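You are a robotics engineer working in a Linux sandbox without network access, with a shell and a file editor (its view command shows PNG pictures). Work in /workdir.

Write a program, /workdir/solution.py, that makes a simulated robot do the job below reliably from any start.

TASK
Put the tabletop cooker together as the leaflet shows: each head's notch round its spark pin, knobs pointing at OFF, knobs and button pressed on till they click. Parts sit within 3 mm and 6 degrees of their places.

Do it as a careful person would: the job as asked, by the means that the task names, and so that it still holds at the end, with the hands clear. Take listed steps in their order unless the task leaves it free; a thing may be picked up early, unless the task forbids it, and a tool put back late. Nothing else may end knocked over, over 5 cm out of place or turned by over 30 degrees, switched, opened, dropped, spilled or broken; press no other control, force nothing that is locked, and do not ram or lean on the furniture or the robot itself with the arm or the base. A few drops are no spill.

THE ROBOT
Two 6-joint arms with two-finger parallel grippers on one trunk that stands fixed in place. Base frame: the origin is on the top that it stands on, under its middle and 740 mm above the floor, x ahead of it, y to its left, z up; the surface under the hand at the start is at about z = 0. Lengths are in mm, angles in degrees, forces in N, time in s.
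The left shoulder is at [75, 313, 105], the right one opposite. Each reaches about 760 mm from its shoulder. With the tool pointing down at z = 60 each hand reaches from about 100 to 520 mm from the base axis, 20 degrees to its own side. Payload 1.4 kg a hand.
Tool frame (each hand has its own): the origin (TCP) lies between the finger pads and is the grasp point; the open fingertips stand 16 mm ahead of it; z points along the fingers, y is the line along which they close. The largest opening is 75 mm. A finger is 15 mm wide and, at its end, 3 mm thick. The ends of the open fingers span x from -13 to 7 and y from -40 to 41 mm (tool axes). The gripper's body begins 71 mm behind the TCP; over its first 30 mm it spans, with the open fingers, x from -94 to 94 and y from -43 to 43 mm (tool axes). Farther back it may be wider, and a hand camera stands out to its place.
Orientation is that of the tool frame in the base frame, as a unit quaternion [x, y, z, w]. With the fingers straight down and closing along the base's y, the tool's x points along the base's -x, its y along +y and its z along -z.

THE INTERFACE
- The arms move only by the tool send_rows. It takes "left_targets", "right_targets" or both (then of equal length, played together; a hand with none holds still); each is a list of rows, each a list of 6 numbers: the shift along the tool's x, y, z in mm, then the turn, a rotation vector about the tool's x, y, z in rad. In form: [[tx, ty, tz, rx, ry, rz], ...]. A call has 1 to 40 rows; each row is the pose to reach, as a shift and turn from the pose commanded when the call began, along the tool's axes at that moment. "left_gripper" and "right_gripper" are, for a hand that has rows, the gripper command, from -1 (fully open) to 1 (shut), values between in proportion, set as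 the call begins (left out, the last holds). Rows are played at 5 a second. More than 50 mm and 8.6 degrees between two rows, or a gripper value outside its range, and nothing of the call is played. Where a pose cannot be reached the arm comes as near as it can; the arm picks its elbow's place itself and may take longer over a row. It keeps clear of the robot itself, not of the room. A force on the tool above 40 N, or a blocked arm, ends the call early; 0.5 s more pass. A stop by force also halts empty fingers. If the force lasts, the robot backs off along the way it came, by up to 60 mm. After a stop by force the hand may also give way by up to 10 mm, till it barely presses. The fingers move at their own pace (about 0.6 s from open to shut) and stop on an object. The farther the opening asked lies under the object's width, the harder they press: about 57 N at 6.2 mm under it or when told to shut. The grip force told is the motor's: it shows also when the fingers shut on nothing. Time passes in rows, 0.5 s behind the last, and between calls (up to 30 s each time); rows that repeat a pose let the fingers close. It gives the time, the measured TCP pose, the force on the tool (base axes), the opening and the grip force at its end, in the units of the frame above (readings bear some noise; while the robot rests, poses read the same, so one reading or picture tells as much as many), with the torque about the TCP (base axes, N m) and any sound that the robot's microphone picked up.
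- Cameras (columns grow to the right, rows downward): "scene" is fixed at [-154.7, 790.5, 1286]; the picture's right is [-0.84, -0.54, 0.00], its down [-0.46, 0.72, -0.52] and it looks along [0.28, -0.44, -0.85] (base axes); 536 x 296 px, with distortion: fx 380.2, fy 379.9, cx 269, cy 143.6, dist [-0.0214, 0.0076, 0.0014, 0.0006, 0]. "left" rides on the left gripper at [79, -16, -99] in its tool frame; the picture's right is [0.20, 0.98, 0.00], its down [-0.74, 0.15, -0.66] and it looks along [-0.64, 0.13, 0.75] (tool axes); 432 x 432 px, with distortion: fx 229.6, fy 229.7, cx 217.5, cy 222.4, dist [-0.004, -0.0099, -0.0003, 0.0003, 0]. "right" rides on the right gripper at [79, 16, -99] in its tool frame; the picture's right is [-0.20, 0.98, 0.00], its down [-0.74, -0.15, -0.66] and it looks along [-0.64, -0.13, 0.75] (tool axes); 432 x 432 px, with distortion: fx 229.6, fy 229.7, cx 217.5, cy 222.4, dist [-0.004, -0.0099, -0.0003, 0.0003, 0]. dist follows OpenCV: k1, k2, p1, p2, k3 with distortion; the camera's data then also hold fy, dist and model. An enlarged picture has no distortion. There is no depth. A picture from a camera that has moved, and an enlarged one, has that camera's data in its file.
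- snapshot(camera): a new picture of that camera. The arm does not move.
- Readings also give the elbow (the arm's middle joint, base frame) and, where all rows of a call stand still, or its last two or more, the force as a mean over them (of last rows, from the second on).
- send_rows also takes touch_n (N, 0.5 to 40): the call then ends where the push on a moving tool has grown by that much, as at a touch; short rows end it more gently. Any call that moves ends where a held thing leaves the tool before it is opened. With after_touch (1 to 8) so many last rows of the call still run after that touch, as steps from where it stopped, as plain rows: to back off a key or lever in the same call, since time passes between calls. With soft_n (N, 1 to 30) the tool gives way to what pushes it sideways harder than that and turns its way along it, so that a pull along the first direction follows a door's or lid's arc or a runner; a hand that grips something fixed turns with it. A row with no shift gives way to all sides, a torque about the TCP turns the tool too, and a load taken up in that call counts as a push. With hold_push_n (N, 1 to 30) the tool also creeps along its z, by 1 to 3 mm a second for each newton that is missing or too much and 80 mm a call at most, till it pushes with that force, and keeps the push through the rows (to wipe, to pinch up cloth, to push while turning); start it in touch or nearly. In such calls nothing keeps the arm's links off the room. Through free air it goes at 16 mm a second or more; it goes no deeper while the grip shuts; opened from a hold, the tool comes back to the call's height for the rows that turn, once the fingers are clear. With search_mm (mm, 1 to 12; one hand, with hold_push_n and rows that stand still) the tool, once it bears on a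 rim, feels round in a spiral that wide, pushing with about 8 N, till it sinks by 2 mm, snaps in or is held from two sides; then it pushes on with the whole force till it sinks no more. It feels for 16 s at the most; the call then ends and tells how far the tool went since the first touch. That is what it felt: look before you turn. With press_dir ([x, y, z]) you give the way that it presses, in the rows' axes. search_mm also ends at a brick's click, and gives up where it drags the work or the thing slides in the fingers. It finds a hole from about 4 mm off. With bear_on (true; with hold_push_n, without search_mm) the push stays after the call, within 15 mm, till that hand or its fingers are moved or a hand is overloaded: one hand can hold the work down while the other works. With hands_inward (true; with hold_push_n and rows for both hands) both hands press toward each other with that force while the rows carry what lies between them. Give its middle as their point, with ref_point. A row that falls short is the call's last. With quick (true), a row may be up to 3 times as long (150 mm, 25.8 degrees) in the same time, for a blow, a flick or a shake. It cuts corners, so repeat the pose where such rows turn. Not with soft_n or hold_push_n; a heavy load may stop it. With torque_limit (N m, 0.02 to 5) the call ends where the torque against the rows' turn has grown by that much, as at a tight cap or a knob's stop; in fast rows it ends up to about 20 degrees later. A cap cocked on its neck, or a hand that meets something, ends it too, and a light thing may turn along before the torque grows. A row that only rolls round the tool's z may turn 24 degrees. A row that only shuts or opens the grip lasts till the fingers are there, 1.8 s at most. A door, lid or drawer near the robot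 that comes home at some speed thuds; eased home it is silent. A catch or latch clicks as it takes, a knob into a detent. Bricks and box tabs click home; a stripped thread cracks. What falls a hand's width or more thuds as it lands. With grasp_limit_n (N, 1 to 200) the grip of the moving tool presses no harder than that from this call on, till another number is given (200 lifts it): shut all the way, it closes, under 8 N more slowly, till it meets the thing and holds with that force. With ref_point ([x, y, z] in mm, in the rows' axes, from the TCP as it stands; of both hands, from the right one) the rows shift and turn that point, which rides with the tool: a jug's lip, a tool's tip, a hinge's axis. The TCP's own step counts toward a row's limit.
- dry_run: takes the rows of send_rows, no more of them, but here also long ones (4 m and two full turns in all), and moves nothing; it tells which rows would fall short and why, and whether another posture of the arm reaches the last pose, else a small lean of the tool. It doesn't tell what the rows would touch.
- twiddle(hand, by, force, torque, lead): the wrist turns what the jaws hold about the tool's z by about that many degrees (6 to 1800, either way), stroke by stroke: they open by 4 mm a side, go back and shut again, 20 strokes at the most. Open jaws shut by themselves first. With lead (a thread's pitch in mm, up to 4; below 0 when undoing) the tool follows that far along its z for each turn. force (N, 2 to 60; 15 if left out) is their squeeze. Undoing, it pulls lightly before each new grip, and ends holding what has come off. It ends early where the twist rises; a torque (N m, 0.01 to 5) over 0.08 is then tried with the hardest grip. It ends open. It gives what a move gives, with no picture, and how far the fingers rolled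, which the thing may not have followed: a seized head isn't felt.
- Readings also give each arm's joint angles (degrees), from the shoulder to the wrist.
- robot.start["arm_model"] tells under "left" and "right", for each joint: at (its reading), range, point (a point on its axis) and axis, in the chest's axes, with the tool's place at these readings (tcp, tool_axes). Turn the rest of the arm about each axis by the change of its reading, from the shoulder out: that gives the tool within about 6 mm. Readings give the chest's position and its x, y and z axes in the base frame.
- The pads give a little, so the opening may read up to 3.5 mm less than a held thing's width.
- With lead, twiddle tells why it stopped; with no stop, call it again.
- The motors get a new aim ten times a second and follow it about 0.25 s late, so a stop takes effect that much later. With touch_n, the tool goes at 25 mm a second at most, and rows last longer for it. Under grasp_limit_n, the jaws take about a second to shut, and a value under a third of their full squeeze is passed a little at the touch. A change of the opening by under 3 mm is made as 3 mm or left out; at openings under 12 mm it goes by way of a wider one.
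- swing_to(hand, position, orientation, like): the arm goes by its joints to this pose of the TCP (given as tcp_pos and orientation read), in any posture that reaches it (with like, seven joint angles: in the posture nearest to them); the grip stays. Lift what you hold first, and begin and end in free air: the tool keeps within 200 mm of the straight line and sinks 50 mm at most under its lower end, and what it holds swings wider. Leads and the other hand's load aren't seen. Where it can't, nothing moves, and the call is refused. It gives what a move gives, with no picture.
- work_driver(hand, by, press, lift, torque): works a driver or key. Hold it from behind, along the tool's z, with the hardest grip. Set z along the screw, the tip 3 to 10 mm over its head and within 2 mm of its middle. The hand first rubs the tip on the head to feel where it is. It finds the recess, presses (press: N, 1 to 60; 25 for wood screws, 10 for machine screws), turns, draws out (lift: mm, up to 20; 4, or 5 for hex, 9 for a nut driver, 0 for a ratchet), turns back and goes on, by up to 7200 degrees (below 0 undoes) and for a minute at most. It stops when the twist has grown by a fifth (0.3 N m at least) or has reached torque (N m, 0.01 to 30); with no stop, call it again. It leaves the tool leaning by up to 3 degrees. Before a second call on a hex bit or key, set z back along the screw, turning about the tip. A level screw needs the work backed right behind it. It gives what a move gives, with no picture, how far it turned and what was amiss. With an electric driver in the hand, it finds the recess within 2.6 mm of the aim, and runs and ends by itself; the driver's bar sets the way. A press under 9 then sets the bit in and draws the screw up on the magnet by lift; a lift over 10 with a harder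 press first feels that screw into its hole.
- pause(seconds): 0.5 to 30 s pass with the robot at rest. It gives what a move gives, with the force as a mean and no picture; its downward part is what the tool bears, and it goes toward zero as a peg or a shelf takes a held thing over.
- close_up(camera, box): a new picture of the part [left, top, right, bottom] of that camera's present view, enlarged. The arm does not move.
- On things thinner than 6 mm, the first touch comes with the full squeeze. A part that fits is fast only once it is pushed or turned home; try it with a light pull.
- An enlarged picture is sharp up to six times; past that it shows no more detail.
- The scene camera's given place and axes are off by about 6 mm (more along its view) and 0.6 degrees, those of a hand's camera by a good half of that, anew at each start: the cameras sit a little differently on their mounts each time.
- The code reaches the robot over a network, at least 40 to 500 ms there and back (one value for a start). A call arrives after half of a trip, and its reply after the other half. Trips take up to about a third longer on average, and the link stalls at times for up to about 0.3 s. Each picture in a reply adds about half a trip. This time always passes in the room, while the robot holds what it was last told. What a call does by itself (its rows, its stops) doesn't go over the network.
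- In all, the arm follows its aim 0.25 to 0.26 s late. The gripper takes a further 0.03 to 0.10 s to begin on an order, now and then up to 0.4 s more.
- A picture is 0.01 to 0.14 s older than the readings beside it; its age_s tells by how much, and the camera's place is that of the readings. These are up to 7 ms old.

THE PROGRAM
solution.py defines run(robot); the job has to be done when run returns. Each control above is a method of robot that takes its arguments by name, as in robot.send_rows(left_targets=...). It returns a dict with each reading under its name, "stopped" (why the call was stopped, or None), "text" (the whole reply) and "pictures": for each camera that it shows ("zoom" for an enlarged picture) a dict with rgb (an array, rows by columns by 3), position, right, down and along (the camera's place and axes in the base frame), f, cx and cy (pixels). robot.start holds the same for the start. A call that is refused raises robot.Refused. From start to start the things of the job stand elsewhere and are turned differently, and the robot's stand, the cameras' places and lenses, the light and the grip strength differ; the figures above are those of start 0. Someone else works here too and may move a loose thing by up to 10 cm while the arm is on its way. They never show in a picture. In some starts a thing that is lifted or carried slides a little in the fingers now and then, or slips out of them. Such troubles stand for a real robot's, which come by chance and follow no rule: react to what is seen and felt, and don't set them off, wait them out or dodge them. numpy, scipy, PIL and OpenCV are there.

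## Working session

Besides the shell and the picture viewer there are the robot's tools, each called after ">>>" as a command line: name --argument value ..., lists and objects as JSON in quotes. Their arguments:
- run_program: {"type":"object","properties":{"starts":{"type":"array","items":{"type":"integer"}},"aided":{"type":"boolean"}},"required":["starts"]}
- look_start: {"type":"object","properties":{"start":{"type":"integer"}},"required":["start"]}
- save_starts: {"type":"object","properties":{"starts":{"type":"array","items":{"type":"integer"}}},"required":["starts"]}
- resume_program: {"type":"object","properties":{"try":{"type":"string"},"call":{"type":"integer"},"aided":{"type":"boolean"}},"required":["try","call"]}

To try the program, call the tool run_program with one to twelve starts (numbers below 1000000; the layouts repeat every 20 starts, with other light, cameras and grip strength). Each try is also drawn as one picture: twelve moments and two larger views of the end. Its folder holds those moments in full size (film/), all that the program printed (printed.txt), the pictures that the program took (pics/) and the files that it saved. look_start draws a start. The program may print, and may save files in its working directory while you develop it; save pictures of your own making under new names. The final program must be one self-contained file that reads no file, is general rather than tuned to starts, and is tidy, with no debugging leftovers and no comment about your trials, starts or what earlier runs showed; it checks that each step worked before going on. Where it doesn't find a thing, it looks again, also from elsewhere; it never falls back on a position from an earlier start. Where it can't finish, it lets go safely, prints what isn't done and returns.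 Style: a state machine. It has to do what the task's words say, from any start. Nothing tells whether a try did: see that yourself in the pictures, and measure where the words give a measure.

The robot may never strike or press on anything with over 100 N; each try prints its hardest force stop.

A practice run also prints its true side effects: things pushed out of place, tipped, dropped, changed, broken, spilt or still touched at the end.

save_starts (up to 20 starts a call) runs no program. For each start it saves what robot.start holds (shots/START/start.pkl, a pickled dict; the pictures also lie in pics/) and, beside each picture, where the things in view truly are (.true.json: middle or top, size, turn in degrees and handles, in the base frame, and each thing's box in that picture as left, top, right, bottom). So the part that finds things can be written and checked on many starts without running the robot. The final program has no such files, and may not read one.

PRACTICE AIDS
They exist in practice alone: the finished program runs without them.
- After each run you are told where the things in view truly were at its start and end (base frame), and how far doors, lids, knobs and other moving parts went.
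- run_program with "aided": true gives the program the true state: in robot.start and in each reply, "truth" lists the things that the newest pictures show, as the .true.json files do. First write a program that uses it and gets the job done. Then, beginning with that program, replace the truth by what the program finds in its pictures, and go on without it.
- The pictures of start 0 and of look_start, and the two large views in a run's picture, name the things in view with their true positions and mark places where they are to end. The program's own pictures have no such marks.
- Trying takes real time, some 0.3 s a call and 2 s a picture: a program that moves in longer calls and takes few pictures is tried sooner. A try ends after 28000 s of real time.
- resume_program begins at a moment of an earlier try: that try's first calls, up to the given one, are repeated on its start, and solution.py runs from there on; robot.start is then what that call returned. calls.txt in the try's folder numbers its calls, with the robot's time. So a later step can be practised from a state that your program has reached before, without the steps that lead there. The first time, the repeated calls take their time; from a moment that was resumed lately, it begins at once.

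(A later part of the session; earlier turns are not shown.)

```bash
cd /workdir; ls; ls src dev runs | head -150; wc -l src/*; cat dev/mk.sh dev/v.sh
```

```text
dev
pics
runs
shots
solution.py
src
start0
dev:
an1.py
an2.py
an3.py
base0.py
cal1.py
cal2.py
cal3.py
ck.pkl
d0.pkl
d10.pkl
d12.pkl
d13.pkl
d16.pkl
d2.pkl
d24.pkl
d25.pkl
d31.pkl
d39.pkl
d47.pkl
data.py
det.py
det2.py
det3.py
ds1.py
ds2.py
ds3.py
ds4.py
ed.py
err.pkl
ex1.pkl
ex1.py
ex2.py
ex3.py
exs.pkl
exs.py
fing.pkl
fit_cooker.py
fit_finger.py
fit_parts.py
fitlab.py
lab.py
lay.py
lg.py
lid.pkl
lid1.py
lid2.py
lid3.py
lid4.py
lid5.py
lid6.py
m.png
mk.sh
mont.py
ov.pkl
p1.py
p2.py
p3.py
pr1.py
pr2.py
pr3.py
prof.py
q1.py
q2.py
q3.py
q4.py
q5.py
q6.py
rec.py
rect.py
rl.py
scenes_a.png
sight.pkl
st.py
sv.pkl
sv.py
t1.py
t2.py
t3.py
t4.py
tr.py
v.sh
x1.py

runs:
002_start1
003_start1
004_start1
004_start4
005_start19
005_start2
006_start8
007_start0
007_start12
008_start10
008_start13
008_start16
008_start2
008_start24
008_start25
008_start31
008_start35
008_start39
008_start47
009_start0
009_start1
010_start17
010_start2
011_start1
011_start17
011_start2
012_start0
012_start1
012_start10
012_start12
012_start13
012_start4
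013_start14
013_start20
013_start3
013_start5
013_start6
013_start7
014_start6
015_start11
015_start15
015_start18
015_start26
015_start28
015_start36
015_start59
015_start9
016_start15
017_start21
017_start22
017_start23
017_start27
017_start29
017_start30
017_start32
017_start33
017_start34
017_start37
017_start51
017_start79
018_start29
018_start32
018_start46
018_start55

   83 src/a_geom.py
  127 src/b_solids.py
   87 src/c_models.py
  192 src/d_vision.py
   84 src/e_plan.py
  184 src/f_arm.py
   69 src/g_routes.py
   38 src/h_calib.py
  137 src/i_find.py
  124 src/j_moves.py
  160 src/k_bench.py
  323 src/l_job.py
 1608 total
#!/bin/bash
# mk.sh [extra]  : development build;  mk.sh final : the clean program
cd /workdir
if [ "$1" = final ]; then cat src/*.py | grep -v '#DBG' > solution.py; else cat src/*.py $1 dev/rec.py > solution.py; fi
python3 -m py_compile solution.py && rm -rf __pycache__
#!/bin/bash
# v.sh START PATTERN [width]
d=$(ls -d /workdir/runs/*_start$1 | tail -1); grep -E "$2" $d/dbg.txt | sed 's/np.float[0-9]*//g; s/  */ /g; s/\.0,/,/g' | cut -c1-${3:-170}
```

```bash
cd /workdir; cat src/e_plan.py src/f_arm.py src/g_routes.py
```

```text
# ---------------------------------------------------------------- the table seen from above

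CELL, CORNER, CELLS = 2.0, np.array([-40.0, -600.0]), (400, 700)
GRID = np.dstack([np.moveaxis(np.indices(CELLS), 0, 2) * CELL + CORNER, np.zeros(CELLS)])


def cell_of(points):
    index = np.clip(((np.asarray(points)[..., :2] - CORNER) / CELL).round().astype(int), 0, np.array(CELLS) - 1)
    return index[..., 0], index[..., 1]


def patch(radius):
    """The x and y of the cells in a square round the origin."""
    half = int(radius / CELL)
    return np.mgrid[-half:half + 1, -half:half + 1] * CELL


def disc(radius, hole=-1.0):
    distance = np.hypot(*patch(radius))
    return ((distance <= radius) & (distance > hole)).astype(np.uint8)


def mean_over(image, mask):
    return cv2.filter2D(image.astype(np.float32), -1, (mask / mask.sum()).astype(np.float32))


def from_above(view, height):
    """The picture laid on the grid at a height, and the cells that it shows."""
    points = GRID + UP * height
    rays, uv = unit(points - view.camera[:3, 3]), view.project(points)
    shown = view.shows(uv) & (rays @ view.camera[:3, 2] > 0.55) & (rays[..., 2] < -0.42)
    return np.maximum(view.colours(uv), 0) + 6, shown


def peaks(score, apart, least, most):
    """The best cells of a map of scores, at least so many mm apart."""
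    score, found = score.astype(np.float32), []
    while len(found) < most and score.max() > least:
        found.append(np.unravel_index(score.argmax(), score.shape))
        cv2.circle(score, (int(found[-1][1]), int(found[-1][0])), int(apart / CELL), least - 1, -1)
    return found


def cooker_guesses(view):
    """Poses at which dark spots on a light ground make the pattern of the cooker's sockets."""
    colours, shown = from_above(view, TOP + 3)
    light = np.log(colours.mean(2))
    spots = np.clip(cv2.erode(light, disc(19, 16)) - mean_over(light, disc(7)), 0, 0.7)
    spots = cv2.GaussianBlur(cv2.dilate(np.where(shown, spots, 0).astype(np.float32), disc(6)), (0, 0), 1.0)
    yaws = np.arange(-30, 31, 2)
    scores = np.array([sum(np.roll(spots, -(socket / CELL).round().astype(int), (0, 1))
                           for socket in SOCKETS @ turn("z", yaw)[:2, :2].T) for yaw in yaws])
    return [shift(*GRID[cell] + UP * TOP) @ turn("z", yaws[scores.argmax(0)[cell]])
            for cell in peaks(scores.max(0), 30, 2.85, 3)]


def heights_of(bodies, ground):
    """The ground's heights with the bodies, each given as (solids, pose), standing on it."""
    heights = ground.astype(np.float32)
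    for solids, where in bodies:
        points = apply(where, skin(solids))
        (top, left), (bottom, right) = cell_of(points.min(0) - CELL), cell_of(points.max(0) + CELL)
        window = np.s_[top:bottom + 1, left:right + 1]
        eye = points.mean(0) + UP * 2e4
        rays = unit(GRID[window].reshape(-1, 3) - eye)
        depth = first_hit(solids, apply(inv(where), eye), rays @ where[:3, :3])
        heights[window] = np.maximum(heights[window], (eye[2] + depth * rays[:, 2]).reshape(heights[window].shape))
    return heights


class Terrain:
    """What stands on the table, as a map of heights."""

    def __init__(self, bodies, ground):
        self.heights = heights_of(bodies, ground)
        self.widened = functools.lru_cache(maxsize=None)(lambda margin: cv2.dilate(self.heights, disc(margin)))

    def room(self, tools, shape, margin):
        """For each tool pose, how far the shape stays above all that is within the margin sideways."""
        tools = np.asarray(tools)
        points = shape @ tools[..., :3, :3].swapaxes(-1, -2) + tools[..., None, :3, 3]
        return (points[..., 2] - self.widened(margin)[cell_of(points)]).min(-1)


# ---------------------------------------------------------------- the arms


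class Setback(Exception):
    """A step did not work out."""


class Arm:
    """Kinematics. The joints, in degrees, are yaw, shoulder, elbow, wrist, sway and roll."""

    def __init__(self, model, chest):
        used = [0, 1, 3, 4, 5, 6]
        points, axes = np.array(model["point"])[used], unit(np.array(model["axis"])[used])
        crossing = points[4] + axes[4] * ((points[5] - points[4]) @ axes[4])
        links = np.diff([*points[1:4], crossing], axis=0)
        self.base = np.r_[points[0, :2], points[1, 2]] + chest
        self.offset, self.lengths = norm(points[1, :2] - points[0, :2]), norm(links, axis=1)
        self.tip = np.array(model["tool_axes"]) @ (model["tcp"] - crossing)
        crank = np.degrees(np.arccos(unit(links[0]) @ unit(links[1]))) - model["at"][3]
        self.limits = np.array(model["range"])[used] + np.array([0, 0, crank, -crank, -90, 0])[:, None]
        self.limits[0], self.limits[1:3, 0] = (-110, 110), (-42, 12)

    def tool_at(self, joints):
        m = pose(at=self.base) @ turn("z", joints[0]) @ shift(x=self.offset)
        for angle, length in zip(joints[1:4], self.lengths):
            m = m @ turn("y", angle) @ shift(z=length)
        return m @ turn("x", joints[4]) @ turn("z", joints[5]) @ pose(at=self.tip)

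    def joints_for(self, tools):
        rot = tools[..., :3, :3]
        x, y, z = np.moveaxis(tools[..., :3, 3] - rot @ self.tip - self.base, -1, 0)
        yaw = np.arctan2(y, x)
        cos, sin = np.cos(yaw)[..., None], np.sin(yaw)[..., None]
        ahead, aside = cos * rot[..., 0, :] + sin * rot[..., 1, :], cos * rot[..., 1, :] - sin * rot[..., 0, :]
        dip = np.arctan2(ahead[..., 2], rot[..., 2, 2]) % (2 * np.pi)
        upper, fore, last = self.lengths
        out, up = np.hypot(x, y) - self.offset - last * np.sin(dip), z - last * np.cos(dip)
        elbow = np.arccos(np.clip((out ** 2 + up ** 2 - upper ** 2 - fore ** 2) / (2 * upper * fore), -1, 1))
        shoulder = np.arctan2(out, up) - np.arctan2(fore * np.sin(elbow), upper + fore * np.cos(elbow))
        sway, roll = -np.arcsin(np.clip(aside[..., 2], -1, 1)), np.arctan2(aside[..., 0], aside[..., 1])
        return np.degrees(np.stack([yaw, shoulder, elbow, dip - shoulder - elbow, sway, roll], -1))

    def slack(self, joints):
        """About how many degrees the joints keep from their limits, and the hand from the arm's own foot."""
        angles = np.radians(joints.reshape(-1, 6))
        dips = angles[:, 1:4].cumsum(1)
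        wrist = np.c_[self.offset + np.sin(dips) @ self.lengths, np.zeros(len(dips)), np.cos(dips) @ self.lengths]
        rot = Rotation.from_euler("YXZ", np.c_[dips[:, 2], angles[:, 4:]]).as_matrix()
        x, y, z = (wrist[..., None] + rot @ (self.tip + HAND_CORNERS).T).transpose(1, 0, 2)
        gap = norm([x, y, np.maximum(0, z - 85)], axis=0).min(1).reshape(joints.shape[:-1]) - 89
        return np.minimum(gap, np.minimum(joints - self.limits[:, 0], self.limits[:, 1] - joints).min(-1))

    def bearing(self, point):
        return np.degrees(np.arctan2(point[1] - self.base[1], point[0] - self.base[0]))


def pointing(yaw, lean):
    """The tool pointing down with its camera looking toward yaw, the fingers leaning that way."""
    return turn("z", yaw) @ turn("y", 180 - lean)


class Hand:
    """An arm with its gripper and camera. bias, drift and mount correct what the motors read."""

    def __init__(self, robot, side):
        self.robot, self.side = robot, side
        self.arm = Arm(robot.start["arm_model"][side], robot.start["chest position"])
        self.outward = np.sign(self.arm.base[1])
        self.bias, self.drift = np.zeros(6), np.eye(4)
        self.clicked, self.failures = False, []
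        self.read(robot.start)
        self.sent, self.lead = self.joints, np.zeros(6)
        self.lens = robot.start["pictures"][side]
        self.told_mount = self.mount = inv(self.tool) @ camera_of(self.lens)

    @property
    def tool(self):
        return self.tool_at(self.joints)

    def tool_at(self, joints):
        return self.drift @ self.arm.tool_at(joints + self.bias)

    def joints_for(self, tools):
        return self.arm.joints_for(inv(self.drift) @ np.asarray(tools)) - self.bias

    def correct(self, bias, offset):
        """Take on the joints' biases, and the offset that the tool has in the middle of its reach."""
        middle = np.array([0.0, 25, 60, 95, 0, 0])
        moved = between(self.arm.tool_at(middle), self.arm.tool_at(middle + bias))[:3]
        self.bias, self.drift = bias, pose(at=offset - moved)

    def slack(self, tools):
        return self.arm.slack(self.joints_for(tools)) - 2.0

    def failure(self, tool, reason):
        """A setback that is laid to the arm's posture, so that the next plan tries another."""
        self.failures.append(self.joints_for(tool))
        return Setback(reason)

    def read(self, reply):
        rot = Rotation.from_quat(reply[f"{self.side}_orientation"]).as_matrix()
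        self.joints = self.arm.joints_for(pose(rot, reply[f"{self.side}_tcp_pos"]))
        self.width, self.force = reply[f"{self.side}_gripper_width"], np.array(reply[f"{self.side}_contact_force"])
        self.clicked |= any(sound in str(reply.get("heard")) for sound in ("snap", "click"))
        return reply

    def play(self, tools, pace=35.0, gain=1.0, width=None, **options):
        """Move through the tool poses, by at most pace mm a row. Returns the last reply.

        The soft joints rest beside what they are sent, so they are sent ahead by a lead.
        gain tells how far that lead is renewed from the gap that they show now.
        """
        self.lead = self.lead + gain * (self.sent - self.joints - self.lead)
        track = [self.sent]
        for goal in np.clip(self.joints_for(tools) + self.lead, *(self.arm.limits + [0.7, -0.7]).T):
            way = [self.arm.tool_at(joints) for joints in np.linspace(track[-1], goal, 5)]
            steps = norm(np.reshape([between(a, b) for a, b in zip(way, way[1:])], (-1, 2, 3)), axis=2)
            count = 1 + int(len(steps) * (steps / [pace, np.radians(7.5)]).max())
            track.extend(np.linspace(track[-1], goal, count + 1)[1:])
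        for first in range(1, len(track), 40):
            origin = inv(self.arm.tool_at(track[first - 1]))
            rows = [between(np.eye(4), origin @ self.arm.tool_at(joints)).tolist() for joints in track[first:first + 40]]
            options[f"{self.side}_targets"] = rows
            if width is not None:
                options[f"{self.side}_gripper"] = float(np.clip(1 - 2 * width / OPEN, -1, 1))
            reply = self.read(self.robot.send_rows(**options))
            if reply["stopped"] or "out of reach" in reply["text"]:
                self.sent, self.lead = self.joints, np.zeros(6)
                return reply
        self.sent = track[-1]
        return reply

    def move(self, tools, pace=35.0, gain=1.0, **options):
        """A move that nothing should stop."""
        stopped = self.play(tools, pace, gain, **options)["stopped"]
        if stopped:
            raise Setback(f"the {self.side} arm stopped: {stopped}")

    def reach(self, tool, within=1.0, tries=3, pace=12.0):
        """Move to a pose, and add what the soft joints leave undone."""
        for _ in range(tries):
            self.move([tool], pace, 0.7)
            if norm(between(self.tool, tool) / spread(within, within)) < 1:
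                break

    def settle(self, tool):
        """Come down to a pose with every joint going the same way each time, to take up their play."""
        self.move([self.tool_at(self.joints_for(tool) + [0.7, -0.8, -1.0, 3, 2, 2]), shift(z=4) @ tool,
                   shift(z=1.5) @ tool, tool], 8, 0.5)

    def grip(self, width):
        self.play([self.tool_at(self.sent - self.lead)], gain=0, width=width)

    def relax(self):
        """Stop pushing on whatever the hand has met."""
        self.play([self.tool], gain=0)

    def look(self, point=None, radius=0.0):
        """A new picture: the whole view, or enlarged to the radius round a point."""
        if point is None:
            picture = self.robot.snapshot(camera=self.side)["pictures"][self.side]
        else:
            whole = View(self.lens, self.tool @ self.mount)
            ball = whole.project(point + radius * unit(np.array(list(itertools.product((-1, 0, 1), repeat=3)))))
            low, high = np.clip([ball.min(0), ball.max(0)], 0, whole.size)
            half = int(max((high - low).max(), whole.size[0] / 6) / 2)
            u, v = np.clip((low + high) / 2, half, whole.size - half).astype(int).tolist()
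            reply = self.robot.close_up(camera=self.side, box=[u - half, v - half, u + half, v + half])
            picture = reply["pictures"]["zoom"]
        self.joints = self.arm.joints_for(camera_of(picture) @ inv(self.told_mount))
        return self.view_of(picture)

    def view_of(self, picture):
        """The picture as the present calibration places it."""
        tool = self.tool_at(self.arm.joints_for(camera_of(picture) @ inv(self.told_mount)))
        own = [finger.corners for finger in fingers(round(self.width))] + [SLIDE_RAIL]
        return View(picture, tool @ self.mount, [apply(tool, corners) for corners in own])


def camera_of(picture):
    axes = np.c_[picture["right"], picture["down"], picture["along"]]
    return pose(Rotation.from_matrix(axes).as_matrix(), picture["position"])


# ---------------------------------------------------------------- getting about

# Places from which the table is surveyed: bearing, reach, height and lean.
LOOKOUTS = [(-50, 170, 160, 0), (-5, 170, 160, 0), (40, 170, 160, 0), (40, 240, 220, 15), (5, 240, 220, 15),
            (-30, 240, 220, 15), (-58, 240, 220, 15), (-20, 370, 205, 20), (15, 370, 205, 20)]


@functools.lru_cache(maxsize=None)
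def hand_shape(width):
    return np.vstack([skin(fingers(round(width))), PALM + 5 * UP])


def rise(hand, tool, shape, level):
    """Poses from the tool's upward till the shape is above the level or the arm can go no higher."""
    track = [tool]
    while apply(track[-1], shape)[:, 2].min() < level and len(track) < 50:
        ahead, aside, _ = turn("z", hand.arm.bearing(track[-1][:3, 3]))[:3, :3].T
        options = [nudge(track[-1], np.r_[5 * UP - back * ahead, -np.radians(lean) * aside])
                   for lean, back in ((0, 0), (0.5, 0), (1, 0), (1.5, 0), (2, 0), (1, 6), (0, 14))]
        fine = hand.slack(options) >= min(0.0, hand.slack(track[-1]))
        if not fine.any():
            break
        track.append(options[fine.argmax()])
    return track[:3:2] + track[5:-1:4] + track[-1:] if len(track) > 1 else track


def route(hand, goal, terrain, shape, wish):
    """Poses that take the hand up, across, and down to the goal.

    It crosses with the wished gap under the shape, or else with the widest that it can keep.
    Where the straight way is barred, it draws in toward the arm's foot.
    """
    inward = [lookout(hand, hand.arm.bearing(end[:3, 3]) * hand.outward, 300, 190, 15) for end in (hand.tool, goal)]
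    levels = range(20 if norm(between(hand.tool, goal)[:2]) < 40 else 68, 200, 8)
    for (margin, gap), via in itertools.product(((14, 12), (7, 12), (2, 3)), ([], inward)):
        best = None
        for level in levels:
            up, down = rise(hand, hand.tool, shape, level), rise(hand, goal, shape, level)
            stops = hand.joints_for([up[-1], *via, down[-1]])
            across = [hand.tool_at(joints) for ends in zip(stops, stops[1:]) for joints in np.linspace(*ends, 30)]
            room = terrain.room(across, shape, margin).min()
            if room > gap:
                best, gap = up[1:] + via + down[::-1], room + 2
            if room > wish:
                break
        if best:
            return best
    raise Setback(f"no clear way for the {hand.side} hand")


def vantage(hand, terrain, point, radius, swing=0.0, lean=0.0):
    """A tool pose with a free view of the point, as near to the wished swing and lean as can be."""
    choices = np.array(list(itertools.product(range(-60, 61, 15), range(-10, 36, 5), (1, 1.2, 1.5, 1.9), (-0.45, -0.25))))
    tools = []
    for aside, ahead, far, row in choices:
        tool = pointing(hand.arm.bearing(point) + aside, ahead)
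        sight = unit(np.array([0, row, 1])) * far * max(200.0, 3.1 * radius)
        tools.append(shift(*point - apply(tool @ hand.mount, sight)) @ tool)
    cost = abs(choices - [swing, lean, 1, -0.45]) @ [1 / 15, 1 / 8, 4, 8]
    cost += np.maximum(0, 35 - hand.joints_for(tools)[:, 2]) / 6
    cost[(hand.slack(tools) < 0) | (terrain.room(tools, hand_shape(OPEN), 14) < 15)] = np.inf
    return tools[cost.argmin()] if np.isfinite(cost.min()) else None


def lookout(hand, bearing, reach, height, lean):
    """A tool pose given from the arm's foot; the bearing counts toward the arm's own side."""
    return shift(*hand.arm.base[:2]) @ turn("z", bearing * hand.outward) @ shift(reach, 0, height) @ pointing(0, lean)
```

```bash
cd /workdir; cat src/h_calib.py src/i_find.py src/j_moves.py
```

```text
# ---------------------------------------------------------------- calibration


def calibrate_mount(hand, pictures):
    """Find the camera's place on the hand from the outline of the open fingers."""
    views = [View(picture, hand.told_mount) for picture in pictures]
    sight = unit(hand.told_mount[:3, 3] - [0, 0, 10])
    found = fits_near(views, fingers(round(hand.width, 1), 2.0), [shift(*sight * depth) for depth in (-6, 0, 6)],
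                      12, spread(6, 0.3))[0]
    dbg('mount', hand.side, ps(between(np.eye(4), found.pose)), found.support, found.count)  #DBG
    hand.mount = inv(found.pose) @ hand.told_mount
    return found.support


def calibrate_joints(hands, sightings, cooker):
    """Set the joints' biases so that all sightings agree on one level cooker, and return its pose.

    A sighting is (hand, joint readings, the cooker's pose in the camera's frame, its covariance).
    """
    weights = [np.linalg.cholesky(np.linalg.inv(4 * doubt + np.diag(spread(0.8, 0.2) ** 2))).T for *_, doubt in sightings]

    def adopt(x):
        for hand, errors in zip(hands, x[4:].reshape(-1, 9)):
            hand.correct(errors[:6], errors[6:])
        return nudge(cooker, np.r_[x[:3], 0, 0, np.radians(x[3])])

    def misses(x):
        place = adopt(x)
        seen = [hand.tool_at(joints) @ hand.mount @ where for hand, joints, where, _ in sightings]
        return np.concatenate([weight @ between(place, where) for weight, where in zip(weights, seen)]
                              + [x[2:3] * 3, (x[4:].reshape(-1, 9) / [0.6, 0.8, 0.6, 3, 3, 3, 3, 3.5, 2.5]).ravel()])

    rough = least_squares(misses, np.zeros(4 + 9 * len(hands)), loss="soft_l1").x
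    best = least_squares(misses, rough, loss="cauchy", f_scale=3.0).x
    dbg('joints', best[4:], pp(adopt(best)), 'miss', norm(misses(best)[:6 * len(sightings)].reshape(-1, 6), axis=1).max())  #DBG
    return adopt(best)


# ---------------------------------------------------------------- finding things on the table


def cells_under(where, half_x, half_y):
    return (abs(apply(inv(where), GRID)[..., :2]) < [half_x, half_y]).all(2)


class Overview:
    """Several views blended into one picture of the table and the cooker's top from above."""

    def __init__(self, views, cooker):
        self.cooker, self.on_cooker = cooker, cells_under(cooker, 120, 160)
        self.level = np.where(self.on_cooker, TOP + 9, BOARD + 8)
        total, weights = 1e-9, 1e-9
        for view in views:
            colours, shown = from_above(view, self.level[..., None])
            eye = apply(inv(cooker), view.camera[:3, 3])
            rays = apply(inv(cooker), GRID[shown] + np.outer(self.level[shown], UP)) - eye
            shown[shown] = first_hit(CASING, eye, unit(rays)) > norm(rays, axis=1)
            weight = shown * unit(GRID - view.camera[:3, 3])[..., 2] ** 16
            total, weights = total + colours * weight[..., None], weights + weight[..., None]
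        self.shown, self.colours = weights[..., 0] > 1e-7, np.log(total / weights).astype(np.float32)
        self.colours[~self.shown] = np.median(self.colours[self.shown], axis=0)
        red, green, blue = np.moveaxis(self.colours, 2, 0)
        self.light, self.warm = self.colours.max(2), red - blue
        self.red, self.yellow = red - green - np.maximum(green - blue, 0), green - blue - 1.5 * (red - green)
        wood = np.median(self.warm[self.shown & ~self.on_cooker & (GRID[..., 0] < cooker[0, 3] - 150)])
        self.pale = np.where(self.shown & ~self.on_cooker, self.warm < wood - 0.42, 0.3)

    def pale_sheet(self, depth, width, yaw):
        """How well a pale rectangle fits round each cell, given as the middle of its near edge."""
        x, y = np.tensordot(turn("z", -yaw)[:2, :2], patch(np.hypot(depth, width / 2) + 20), 1)
        beyond = np.maximum(abs(x - depth / 2) - depth / 2, abs(y) - width / 2)
        return self.contrast(self.pale, abs(beyond + 8) < 8, abs(beyond - 8) < 8)

    def leaflet(self):
        """The pose of the middle of the leaflet's foot, behind the cooker."""
        score = np.where(cells_under(self.cooker @ shift(230), 115, 150), self.pale_sheet(100, 420, 0), -1)
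        return shift(*GRID[peaks(score, 0, -2, 1)[0]])

    def ground(self):
        """The heights of the bare table and of the drying boards on it."""
        yaws, heights = range(-10, 11, 2), np.zeros(CELLS)
        scores = np.array([self.pale_sheet(320, 250, yaw) for yaw in yaws])
        for cell in peaks(scores.max(0), 300, 0.4, 2):
            heights[cells_under(shift(*GRID[cell]) @ turn("z", yaws[scores.argmax(0)[cell]]) @ shift(163), 161, 126)] = BOARD
        return heights

    def contrast(self, feature, inside, *outsides):
        return mean_over(feature, inside) - np.max([mean_over(feature, mask) for mask in outsides], axis=0)

    def blob(self, feature, inside, clear):
        """How far the feature stands out in the mask from each quarter of a ring round it."""
        (x, y), ring = patch(clear + 6), disc(clear + 6, clear)
        around = np.sort([mean_over(feature, ring * (a > abs(b))) for a, b in ((x, y), (-x, y), (y, x), (-y, x))], 0)
        return mean_over(feature, inside) - around[2:].mean(0)

    def circle(self, radius):
        """How well edges run round each cell at the radius, up to 1."""
        gx, gy = (cv2.Sobel(self.colours, -1, *order) / 8 for order in ((0, 1), (1, 0)))
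        edges = ((gx + 1j * gy) ** 2).sum(2)
        edges /= abs(edges) + 0.003
        (x, y), ring = patch(radius + 2.5), disc(radius + 2.5, radius - 2.5)
        kernel = ring * np.exp(2j * np.arctan2(y, x)) / ring.sum()
        return sum(cv2.filter2D(part(edges).copy(), -1, part(kernel).copy()) for part in (np.real, np.imag))

    def frames(self, yaws):
        scores = []
        for yaw in yaws:
            x, y = np.tensordot(turn("z", -yaw)[:2, :2], patch(100), 1)
            bars = [self.contrast(-self.light, *((abs(a - at) < 4) & (abs(b) < 48) for at in (58, 44, 72)))
                    for a, b in ((x, y), (-x, y), (y, x), (-y, x))]
            scores.append(np.sort(bars, 0)[:2].mean(0))
        return np.array(scores)

    def guesses(self, kind, leaflet):
        """Poses at which a part of this kind may lie, the likeliest first."""
        yaws, brass = np.zeros(CELLS), np.maximum(self.contrast(self.yellow, disc(23, 17), disc(35, 29)), 0)
        if kind is DRIP_RING:
            score = np.minimum(self.circle(53), self.circle(32))
        elif kind is HEAD:
            score = np.minimum(self.circle(28), self.blob(-self.light, disc(9), 16)) - brass
        elif kind is FLAME_RING:
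            score = self.contrast(self.yellow, disc(23, 17), disc(10), disc(35, 29))
        elif kind is LID:
            score = self.circle(26) + self.blob(-self.light, disc(22, 12), 30) / 5 - np.maximum(self.circle(53), 0) / 3 - brass
        elif kind is SUPPORT:
            scores = self.frames(range(0, 90, 6))
            score, yaws = scores.max(0), 6 * scores.argmax(0)
        elif kind is KNOB:
            score = self.blob(-self.light, disc(18, 10), 24) / 2 + self.circle(19) / 4
        else:
            score = self.blob(self.red, disc(9), 20) / 2
        seen = (mean_over(self.shown, disc(30)) > 0.85) & (GRID[..., 0] > 105)
        seen &= cells_under(self.cooker, 330, 570) & ~cells_under(leaflet @ shift(310), 300, 210)
        self.score = score  #DBG
        return [shift(*GRID[cell][:2], self.level[cell] - 9) @ turn("z", yaws[cell])
                for cell in peaks(np.where(seen, score, 0), 36, 0.12, 12)]


def cooker_near(view, guess, reach):
    """The fit of the cooker from a rough guess, in a view whose camera may be some degrees off."""
    guesses = [guess @ turn(axis, angle) for axis in "xyz" for angle in (-4, 4)]
    found = fits_near([view], FITTINGS, guesses, reach, spread(15, 4), blur=(4, 2.5, 1.2, 0.6))[0]
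    return fit([view], FITTINGS, found.pose, spread(15, 4), blur=(2.5, 1.2, 0.6))


def mark_shown(view, kind, where):
    """How clearly a part at this pose shows what tells it from others: its pointer, plain top or notch."""
    if kind is KNOB:
        lines = [[(x, y, 27) for x in (6, 9, 12, 15)] for y in (0, -2.9, 2.9)]
        stripe, *sides = np.log(np.maximum(view.colours(view.project(apply(where, lines))).mean(2), 0) + 10)
        return np.clip(2 * (stripe - np.max(sides, 0)), 0, 1).mean()
    if kind is LID:
        x, y = np.mgrid[-24:24:0.5, -24:24:0.5]
        top = view.colours(view.project(apply(where, np.dstack([x, y, 0 * x + kind.height])))).mean(2)
        slopes = np.hypot(*np.gradient(np.log(cv2.GaussianBlur(top, (0, 0), 2) + 30), 0.5))
        return np.clip(2 - np.percentile(slopes[np.hypot(x, y) < 20], 90) / 0.075, 0, 1)
    return Outline(view, kind.solids[-1:], where).agreement() if kind is HEAD else 1.0


def poses_of(view, kind, guess, others):
    """The ways in which a loose part may lie near the guess, the best first."""
    tilt = np.degrees(np.arcsin(min(BOARD / kind.radius, 0.42)))
    tilted = [turn("z", way) @ turn("y", tilt) @ turn("z", -way) @ shift(z=-4) for way in range(0, 360, 60)]
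    level = [shift(z=z) for z in (-10, -5, 0, 5)]
    yaws, middle = {KNOB: range(0, 180, 15), SUPPORT: (-6, -3, 0, 3, 6)}.get(kind, [0]), shift(z=kind.height / 2)
    fits = []
    for rests, most in ((level, 2), (tilted, 3)):
        guesses = [guess @ middle @ rest @ turn("z", yaw) @ inv(middle) for rest in rests for yaw in yaws]
        fits += fits_near([view], kind.solids, guesses, 25, spread(10, 8), others)[:most]
    for found in fits:
        yaws = sorted(range(0, 360, 3), key=lambda yaw: abs(wrap(yaw, 180))) if kind.period == 360 else [0]
        where = max((found.pose @ turn("z", yaw) for yaw in yaws), key=lambda m: mark_shown(view, kind, m))
        yield fit([view], kind.solids, where, spread(5, 5), others, blur=(2.0, 1.5, 0.8, 0.4))


# ---------------------------------------------------------------- choosing how to move a part

GAP, STAND_OFF, DETOUR = 7.0, 32.0, 6.0

# A way to take a part to a goal: grasp is the tool's pose in the part's frame. Where room is short
# the open hand comes in with a cant to one side, and the part follows as the fingers shut.
Move = collections.namedtuple("Move", "cost hand hold grasp cant goal", defaults=[None] * 5)
NO_MOVE = Move(np.inf)
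CANTS = [shift(z=10 - abs(angle) / 7) @ turn("x", angle) @ shift(z=-10) for angle in (0, -5, 5, -10, 10)]


def opening(hold):
    return min(OPEN, hold.width + 2 * GAP)


@functools.lru_cache(maxsize=None)
def grasps(hold):
    """Tool poses in the part's frame, and a cost for each."""
    tools, costs = [], []
    for yaw, lean in itertools.product(hold.yaws, range(-60, 66, 5)):
        depth = hold.point[2] - hold.tips
        past = min(depth, (depth - 5.4 * abs(np.sin(np.radians(lean)))) / np.cos(np.radians(lean)))
        tools.append(turn("z", yaw) @ shift(*hold.point) @ pointing(0, lean) @ shift(z=past - 16))
        costs.append(abs(lean - 2) / 15 + max(0, lean - 20, -10 - lean) / 4 + hold.width / 15)
    return np.array(tools), np.array(costs)


def strain(hand, hold, tools, terrain, lift):
    """How awkward it is to stand at each tool pose and to rise from it; infinite where it can't be done."""
    slack = np.min([hand.slack(m) for m in (tools, shift(z=lift) @ tools, tools @ shift(z=-STAND_OFF))], axis=0)
    cost, able = np.full(slack.shape, np.inf), slack > 0
    if able.any():
        tight, wide = (terrain.room(tools[able], hand_shape(opening(hold)), margin) for margin in (2, 8))
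        joints = hand.joints_for(tools[able])
        _, shoulder, elbow, _, sway, roll = joints.T
        cramp = np.maximum(0, [(35 - elbow) / 10, (-25 - shoulder) / 5, (5 - slack[able]) / 2]).sum(0)
        brush = np.clip(-wide, 0, 3) + np.where(tight > -4, 3 * np.maximum(0, -tight), np.inf)
        again = sum(8 * (norm(joints - failed, axis=1) < 30) for failed in hand.failures)
        cost[able] = (sway / 15) ** 2 + (roll / 70) ** 2 + cramp + brush + again
    return cost


def excess_lean(grasp):
    """By how many degrees a grasp leans more than a hand can while it holds the part level."""
    lean = np.degrees(np.arctan2(-grasp[..., 2, 0], -grasp[..., 2, 2]))
    return lean - np.clip(lean, -22, 35)


def tipped(kind, grasp):
    """The pose in which a part is let go on a level spot."""
    where = pose(rot_of(grasp[:3, 1] * np.radians(excess_lean(grasp))))
    return shift(z=-apply(where, kind.skin)[:, 2].min()) @ where


def best_move(hands, kind, start, goals, terrain, onward=None):
    """The easiest move from the start to one of the goals: seats, or places of rest with their onward costs."""
    best, goals, resting = NO_MOVE, np.array(goals), onward is not None
    if resting:
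        holds, lift, care = kind.holds + kind.spare_holds, 25, 1
    else:
        holds, lift, care, onward = kind.holds, kind.hover + 6, 2, 0
    for hand, hold in itertools.product(hands, holds):
        tools, cost = grasps(hold)
        takes = np.array([strain(hand, hold, start @ tools @ cant, terrain, 20) + tilt_of(cant) / 2
                          for cant in CANTS if tilt_of(cant) * hold.width < 400])
        cost = np.where(resting | (abs(excess_lean(tools)) < 1), cost + takes.min(0), np.inf)
        for i in np.argsort(cost):
            if cost[i] + np.min(onward) >= best.cost:
                break
            tip = tipped(kind, tools[i]) if resting else np.eye(4)
            total = cost[i] + onward + tip[2, 3] / 3 + care * strain(hand, hold, goals @ tip @ tools[i], terrain, lift)
            if total.min() < best.cost:
                best = Move(total.min(), hand, hold, tools[i], CANTS[takes[:, i].argmin()], goals[total.argmin()] @ tip)
    return best


def move_to_seat(hands, kind, start, seat, terrain):
    return best_move(hands, kind, start, [seat @ turn("z", yaw) for yaw in range(0, 360, kind.period or 15)], terrain)


def move_to_rest(hands, kind, start, seat, terrain, spots):
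    """The move to one of the free spots from which the part is then most easily seated."""
    @functools.lru_cache(maxsize=None)
    def onward(spot, yaw):
        cost = move_to_seat(hands, kind, spots[spot] @ turn("z", yaw), seat, terrain).cost
        return DETOUR + min(cost, 40 + norm(between(spots[spot], seat)[:2]) / 50)

    choices = list(itertools.product(range(len(spots)), range(0, 360, 30)))
    if not choices:
        return NO_MOVE
    return best_move(hands, kind, start, [spots[spot] @ turn("z", yaw) for spot, yaw in choices], terrain,
                     np.array([onward(spot, yaw % (kind.period or 30)) for spot, yaw in choices]))


def move_aside(move, kind, grasp, terrain, spots):
    """The move that puts a part down on a free spot, as level as its present grasp allows."""
    goals = []
    for yaw, lean, cant in itertools.product(range(0, 360, 20), range(-20, 41, 5), (-12, 0, 12)):
        where = pose((pointing(yaw, lean) @ turn("x", cant) @ inv(grasp))[:3, :3])
        goals += [spot @ shift(z=-apply(where, kind.skin)[:, 2].min()) @ where for spot in spots]
    goals = np.reshape(goals, (-1, 4, 4))
    cost = strain(move.hand, move.hold, goals @ grasp, terrain, 25) + [tilt_of(goal) / 2 for goal in goals]
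    if not np.isfinite(cost).any():
        raise Setback(f"no free spot for the {kind.name}")
    cost += norm(goals[:, :2, 3] - move.hand.tool[:2, 3], axis=1) / 100
    return move._replace(grasp=grasp, goal=goals[cost.argmin()])


def rested(kind, where, ground):
    """The pose of a part that was seen a little too low, raised to the ground."""
    points = apply(where, kind.skin)
    sunk = (cv2.erode(ground, disc(8))[cell_of(points)] - points[:, 2]).max()
    return shift(z=np.clip(sunk, 0, 7)) @ where


def free_spots(terrain, cooker, radius):
    """Level places with room for a part: on the boards, and on the table before the cooker."""
    spots = []
    for level, area in ((BOARD, True), (0.0, cells_under(cooker @ shift(-190), 70, 160) & (GRID[..., 0] > 90))):
        room = cv2.distanceTransform(np.uint8((terrain.heights == level) & area), cv2.DIST_L2, 5) * CELL
        spots += [shift(*GRID[cell] + UP * level) for cell in peaks(room, 55, radius + 10, 14)]
    return spots
```

```bash
cd /workdir; cat src/k_bench.py
```

```text
# ---------------------------------------------------------------- what is where


class Part:
    """A loose part, and where it was last seen."""

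    def __init__(self, kind, where):
        self.kind, self.pose = kind, where

    @property
    def on_cooker(self):
        return self.pose[2, 3] > TOP - 15

    def distance(self, where):
        return norm(self.pose[:2, 3] - where[:2, 3])


class Bench:
    """The hands and what they know of the table: they travel over it and look at things."""

    def __init__(self, robot):
        self.hands = [Hand(robot, side) for side in ("left", "right")]
        self.cooker, self.leaflet, self.ground = None, None, np.full(CELLS, 60.0)
        self.loose, self.seated = [], {}

    def parts(self):
        return self.loose + [Part(kind, self.cooker @ where) for (kind, _), where in self.seated.items()]

    def lacking(self, kind):
        return sum(part.kind is kind for part in self.parts()) < len(kind.seats)

    def exposed(self, kind, index):
        """Whether a seated part is in plain sight, with no other part on it."""
        seat = self.cooker @ kind.seats[index]
        return (COVERED_BY.get(kind), index) not in self.seated and not any(
            part.on_cooker and part.distance(seat) < part.kind.radius + kind.radius for part in self.loose)

    def terrain(self, but=None):
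        bodies = [(CASING + FITTINGS, self.cooker), (SHELF, self.cooker), (LEAFLET, self.leaflet), (POST, np.eye(4))]
        bodies += [(ARM_FOOT, shift(*hand.arm.base[:2])) for hand in self.hands]
        return Terrain(bodies + [(part.kind.solids, part.pose) for part in self.parts() if part is not but], self.ground)

    def around(self, where):
        """The bodies that may hide a loose part at this pose."""
        return [(CASING + FITTINGS, self.cooker)] + [(part.kind.solids, part.pose) for part in self.parts()
                                                     if part.distance(where) < 170]

    def travel(self, hand, goal, load=np.zeros((0, 3))):
        """Take a hand to a pose, with the other hand out of its way. load: points on what it holds."""
        for other in self.hands:
            if other is not hand and other.arm.bearing(other.tool[:3, 3]) * other.outward < 10:
                if (other.tool[1, 3] - goal[1, 3]) * other.outward < 380:
                    self.park(other)
        shape, wish = np.vstack([hand_shape(hand.width), load]), 12 + norm(load, axis=1).max(initial=0) / 7
        hand.move(route(hand, goal, self.terrain(), shape, wish))
        if norm(between(hand.tool, goal)[:3]) > 30:
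            hand.relax()
            raise hand.failure(goal, f"the {hand.side} hand is held up on its way")

    def park(self, hand):
        hand.move(route(hand, lookout(hand, 20, 240, 220, 15), self.terrain(), hand_shape(hand.width), 20))

    def withdraw(self, hand):
        """Open an empty hand and raise it over all that may lie about."""
        hand.grip(min(OPEN, hand.width + 2 * GAP))
        hand.move(rise(hand, hand.tool, hand_shape(OPEN), 130), 20)
        hand.grip(OPEN)

    def view_from(self, point, radius, swing=0.0, favourite=None):
        """Bring the hand that is best placed to a vantage of the point; None if neither has one."""
        for hand in sorted(self.hands, key=lambda hand: norm(point - hand.arm.base) - 150 * (hand is favourite)):
            goal = vantage(hand, self.terrain(), point, radius, swing)
            if goal is not None:
                self.travel(hand, goal)
                if hand.width < OPEN - 3:
                    hand.grip(OPEN)
                return hand
        return None

    def examine(self, kind, guess, swing=0.0):
        """Look closely at a guess. Returns the pose of the part, or None if none of this kind is there."""
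        point, others = apply(guess, kind.middle), self.around(guess)
        hand = self.view_from(point, kind.radius, swing)
        if hand is None:
            return None
        view = hand.look(point, kind.radius + 32)
        rated = [(found.support * (0.5 + 0.5 * mark_shown(view, kind, found.pose)), found.pose)
                 for found in poses_of(view, kind, guess, others) if found.count > 25]
        rated.sort(key=lambda entry: -entry[0])
        dbg('examine', kind.name, pp(guess), [(round(r, 2), pp(m)) for r, m in rated[:2]])  #DBG
        if not rated or rated[0][0] < 0.45:
            return None
        if kind is LID or rated[0][0] < 0.7:
            point = apply(rated[0][1], kind.middle)
            hand = self.view_from(point, kind.radius, 45 * np.sign(self.cooker[1, 3] - point[1])) or hand
            view = hand.look(point, kind.radius + 16)
            rated = [((rating + fits_near([view], kind.solids, [where], 8, spread(4, 1), others)[0].support) / 2, where)
                     for rating, where in rated]
            dbg('   again', [(round(r, 2), pp(m)) for r, m in rated])  #DBG
        rating, where = max(rated, key=lambda entry: entry[0])
        return where if rating > 0.53 else None

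    def approach(self, hand, part, stand, least):
        """Bring the hand to a pose given in the part's frame, and mend the part's pose from there.

        Returns whether at least that share of the part's outline was found.
        """
        self.travel(hand, part.pose @ stand @ shift(z=-10))
        self.loose.remove(part)
        kind, others = part.kind, self.around(part.pose)
        for reach in (10, 30, 10):
            hand.reach(part.pose @ stand, 2.0)
            view = hand.look(apply(part.pose, kind.middle), kind.radius + reach + 5)
            guesses = [shift(z=z) @ part.pose for z in (0, 9, -9)]
            found = fits_near([view], kind.solids, guesses, reach, spread(3, (2, 2, 1)), others, SHARP)[0]
            dbg('pre', ps(between(part.pose, found.pose)), found.support, found.count)  #DBG
            note('pre', n=REC.n, side=hand.side, kind=kind.name, part=tuple(found), guess=part.pose, width=hand.width)  #DBG
            if found.support > least:
                part.pose = found.pose
            if (found.support > least) == (reach == 10):
                break
        return found.support > least

    def sight(self, hand, kind, guesses, cooker, leeway):
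        """The fits of a part and of the cooker under it, both seen from where the hand stands.

        The first guess of the part's pose is the likeliest.
        """
        guess = guesses[0]
        near, wide = hand.look(apply(guess, kind.middle), kind.radius + 13), hand.look()
        seated = [(other.solids, cooker @ where) for (other, _), where in self.seated.items()]
        base = fits_near([wide, near], FITTINGS, [cooker], 8, spread(4, 0.2), seated + [(kind.solids, guess)],
                         SHARP, self.cooker)[0]
        others = [(solids, base.pose @ inv(cooker) @ where) for solids, where in seated + [(FITTINGS, cooker)]]
        part = fit([near], kind.solids, guess, leeway, others, blur=SHARP)
        rival = fits_near([near], kind.solids, guesses, 10, leeway, others, SHARP)[0]
        if rival.support > part.support + 0.05:
            dbg('   rival', part.support, rival.support, ps(between(part.pose, rival.pose)))  #DBG
            part = fit([near], kind.solids, rival.pose, leeway, others, blur=SHARP)
        dbg('sight', kind.name, pp(inv(base.pose) @ part.pose), part.support, part.count, '| cooker', ps(between(self.cooker, base.pose)), base.support, base.count)  #DBG
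        note('sight', n=REC.n, side=hand.side, kind=kind.name, guess=guess, cooker=cooker, base=tuple(base), part=tuple(part), width=hand.width, tool=hand.tool, seated={(k.name, i): m for (k, i), m in self.seated.items()}, state=STATE[0])  #DBG
        return part, base

    def inspect(self, kind, index, favourite):
        """The pose, in the cooker's frame, of the part on a seat; None if three looks show none there."""
        seat = self.cooker @ kind.seats[index]
        guesses = [seat @ turn("z", yaw) for yaw in ((0, -7, 7) if kind.period == 360 else (0,))]
        for swing in (0, 30, -30):
            self.seated[kind, index] = kind.seats[index]
            try:
                hand = self.view_from(apply(seat, kind.middle), kind.radius, swing, favourite)
            finally:
                del self.seated[kind, index]
            if hand:
                part, base = self.sight(hand, kind, guesses, self.cooker, spread(4, 3))
                if part.support > 0.45 and base.support > 0.35:
                    return inv(base.pose) @ part.pose
        return None
```

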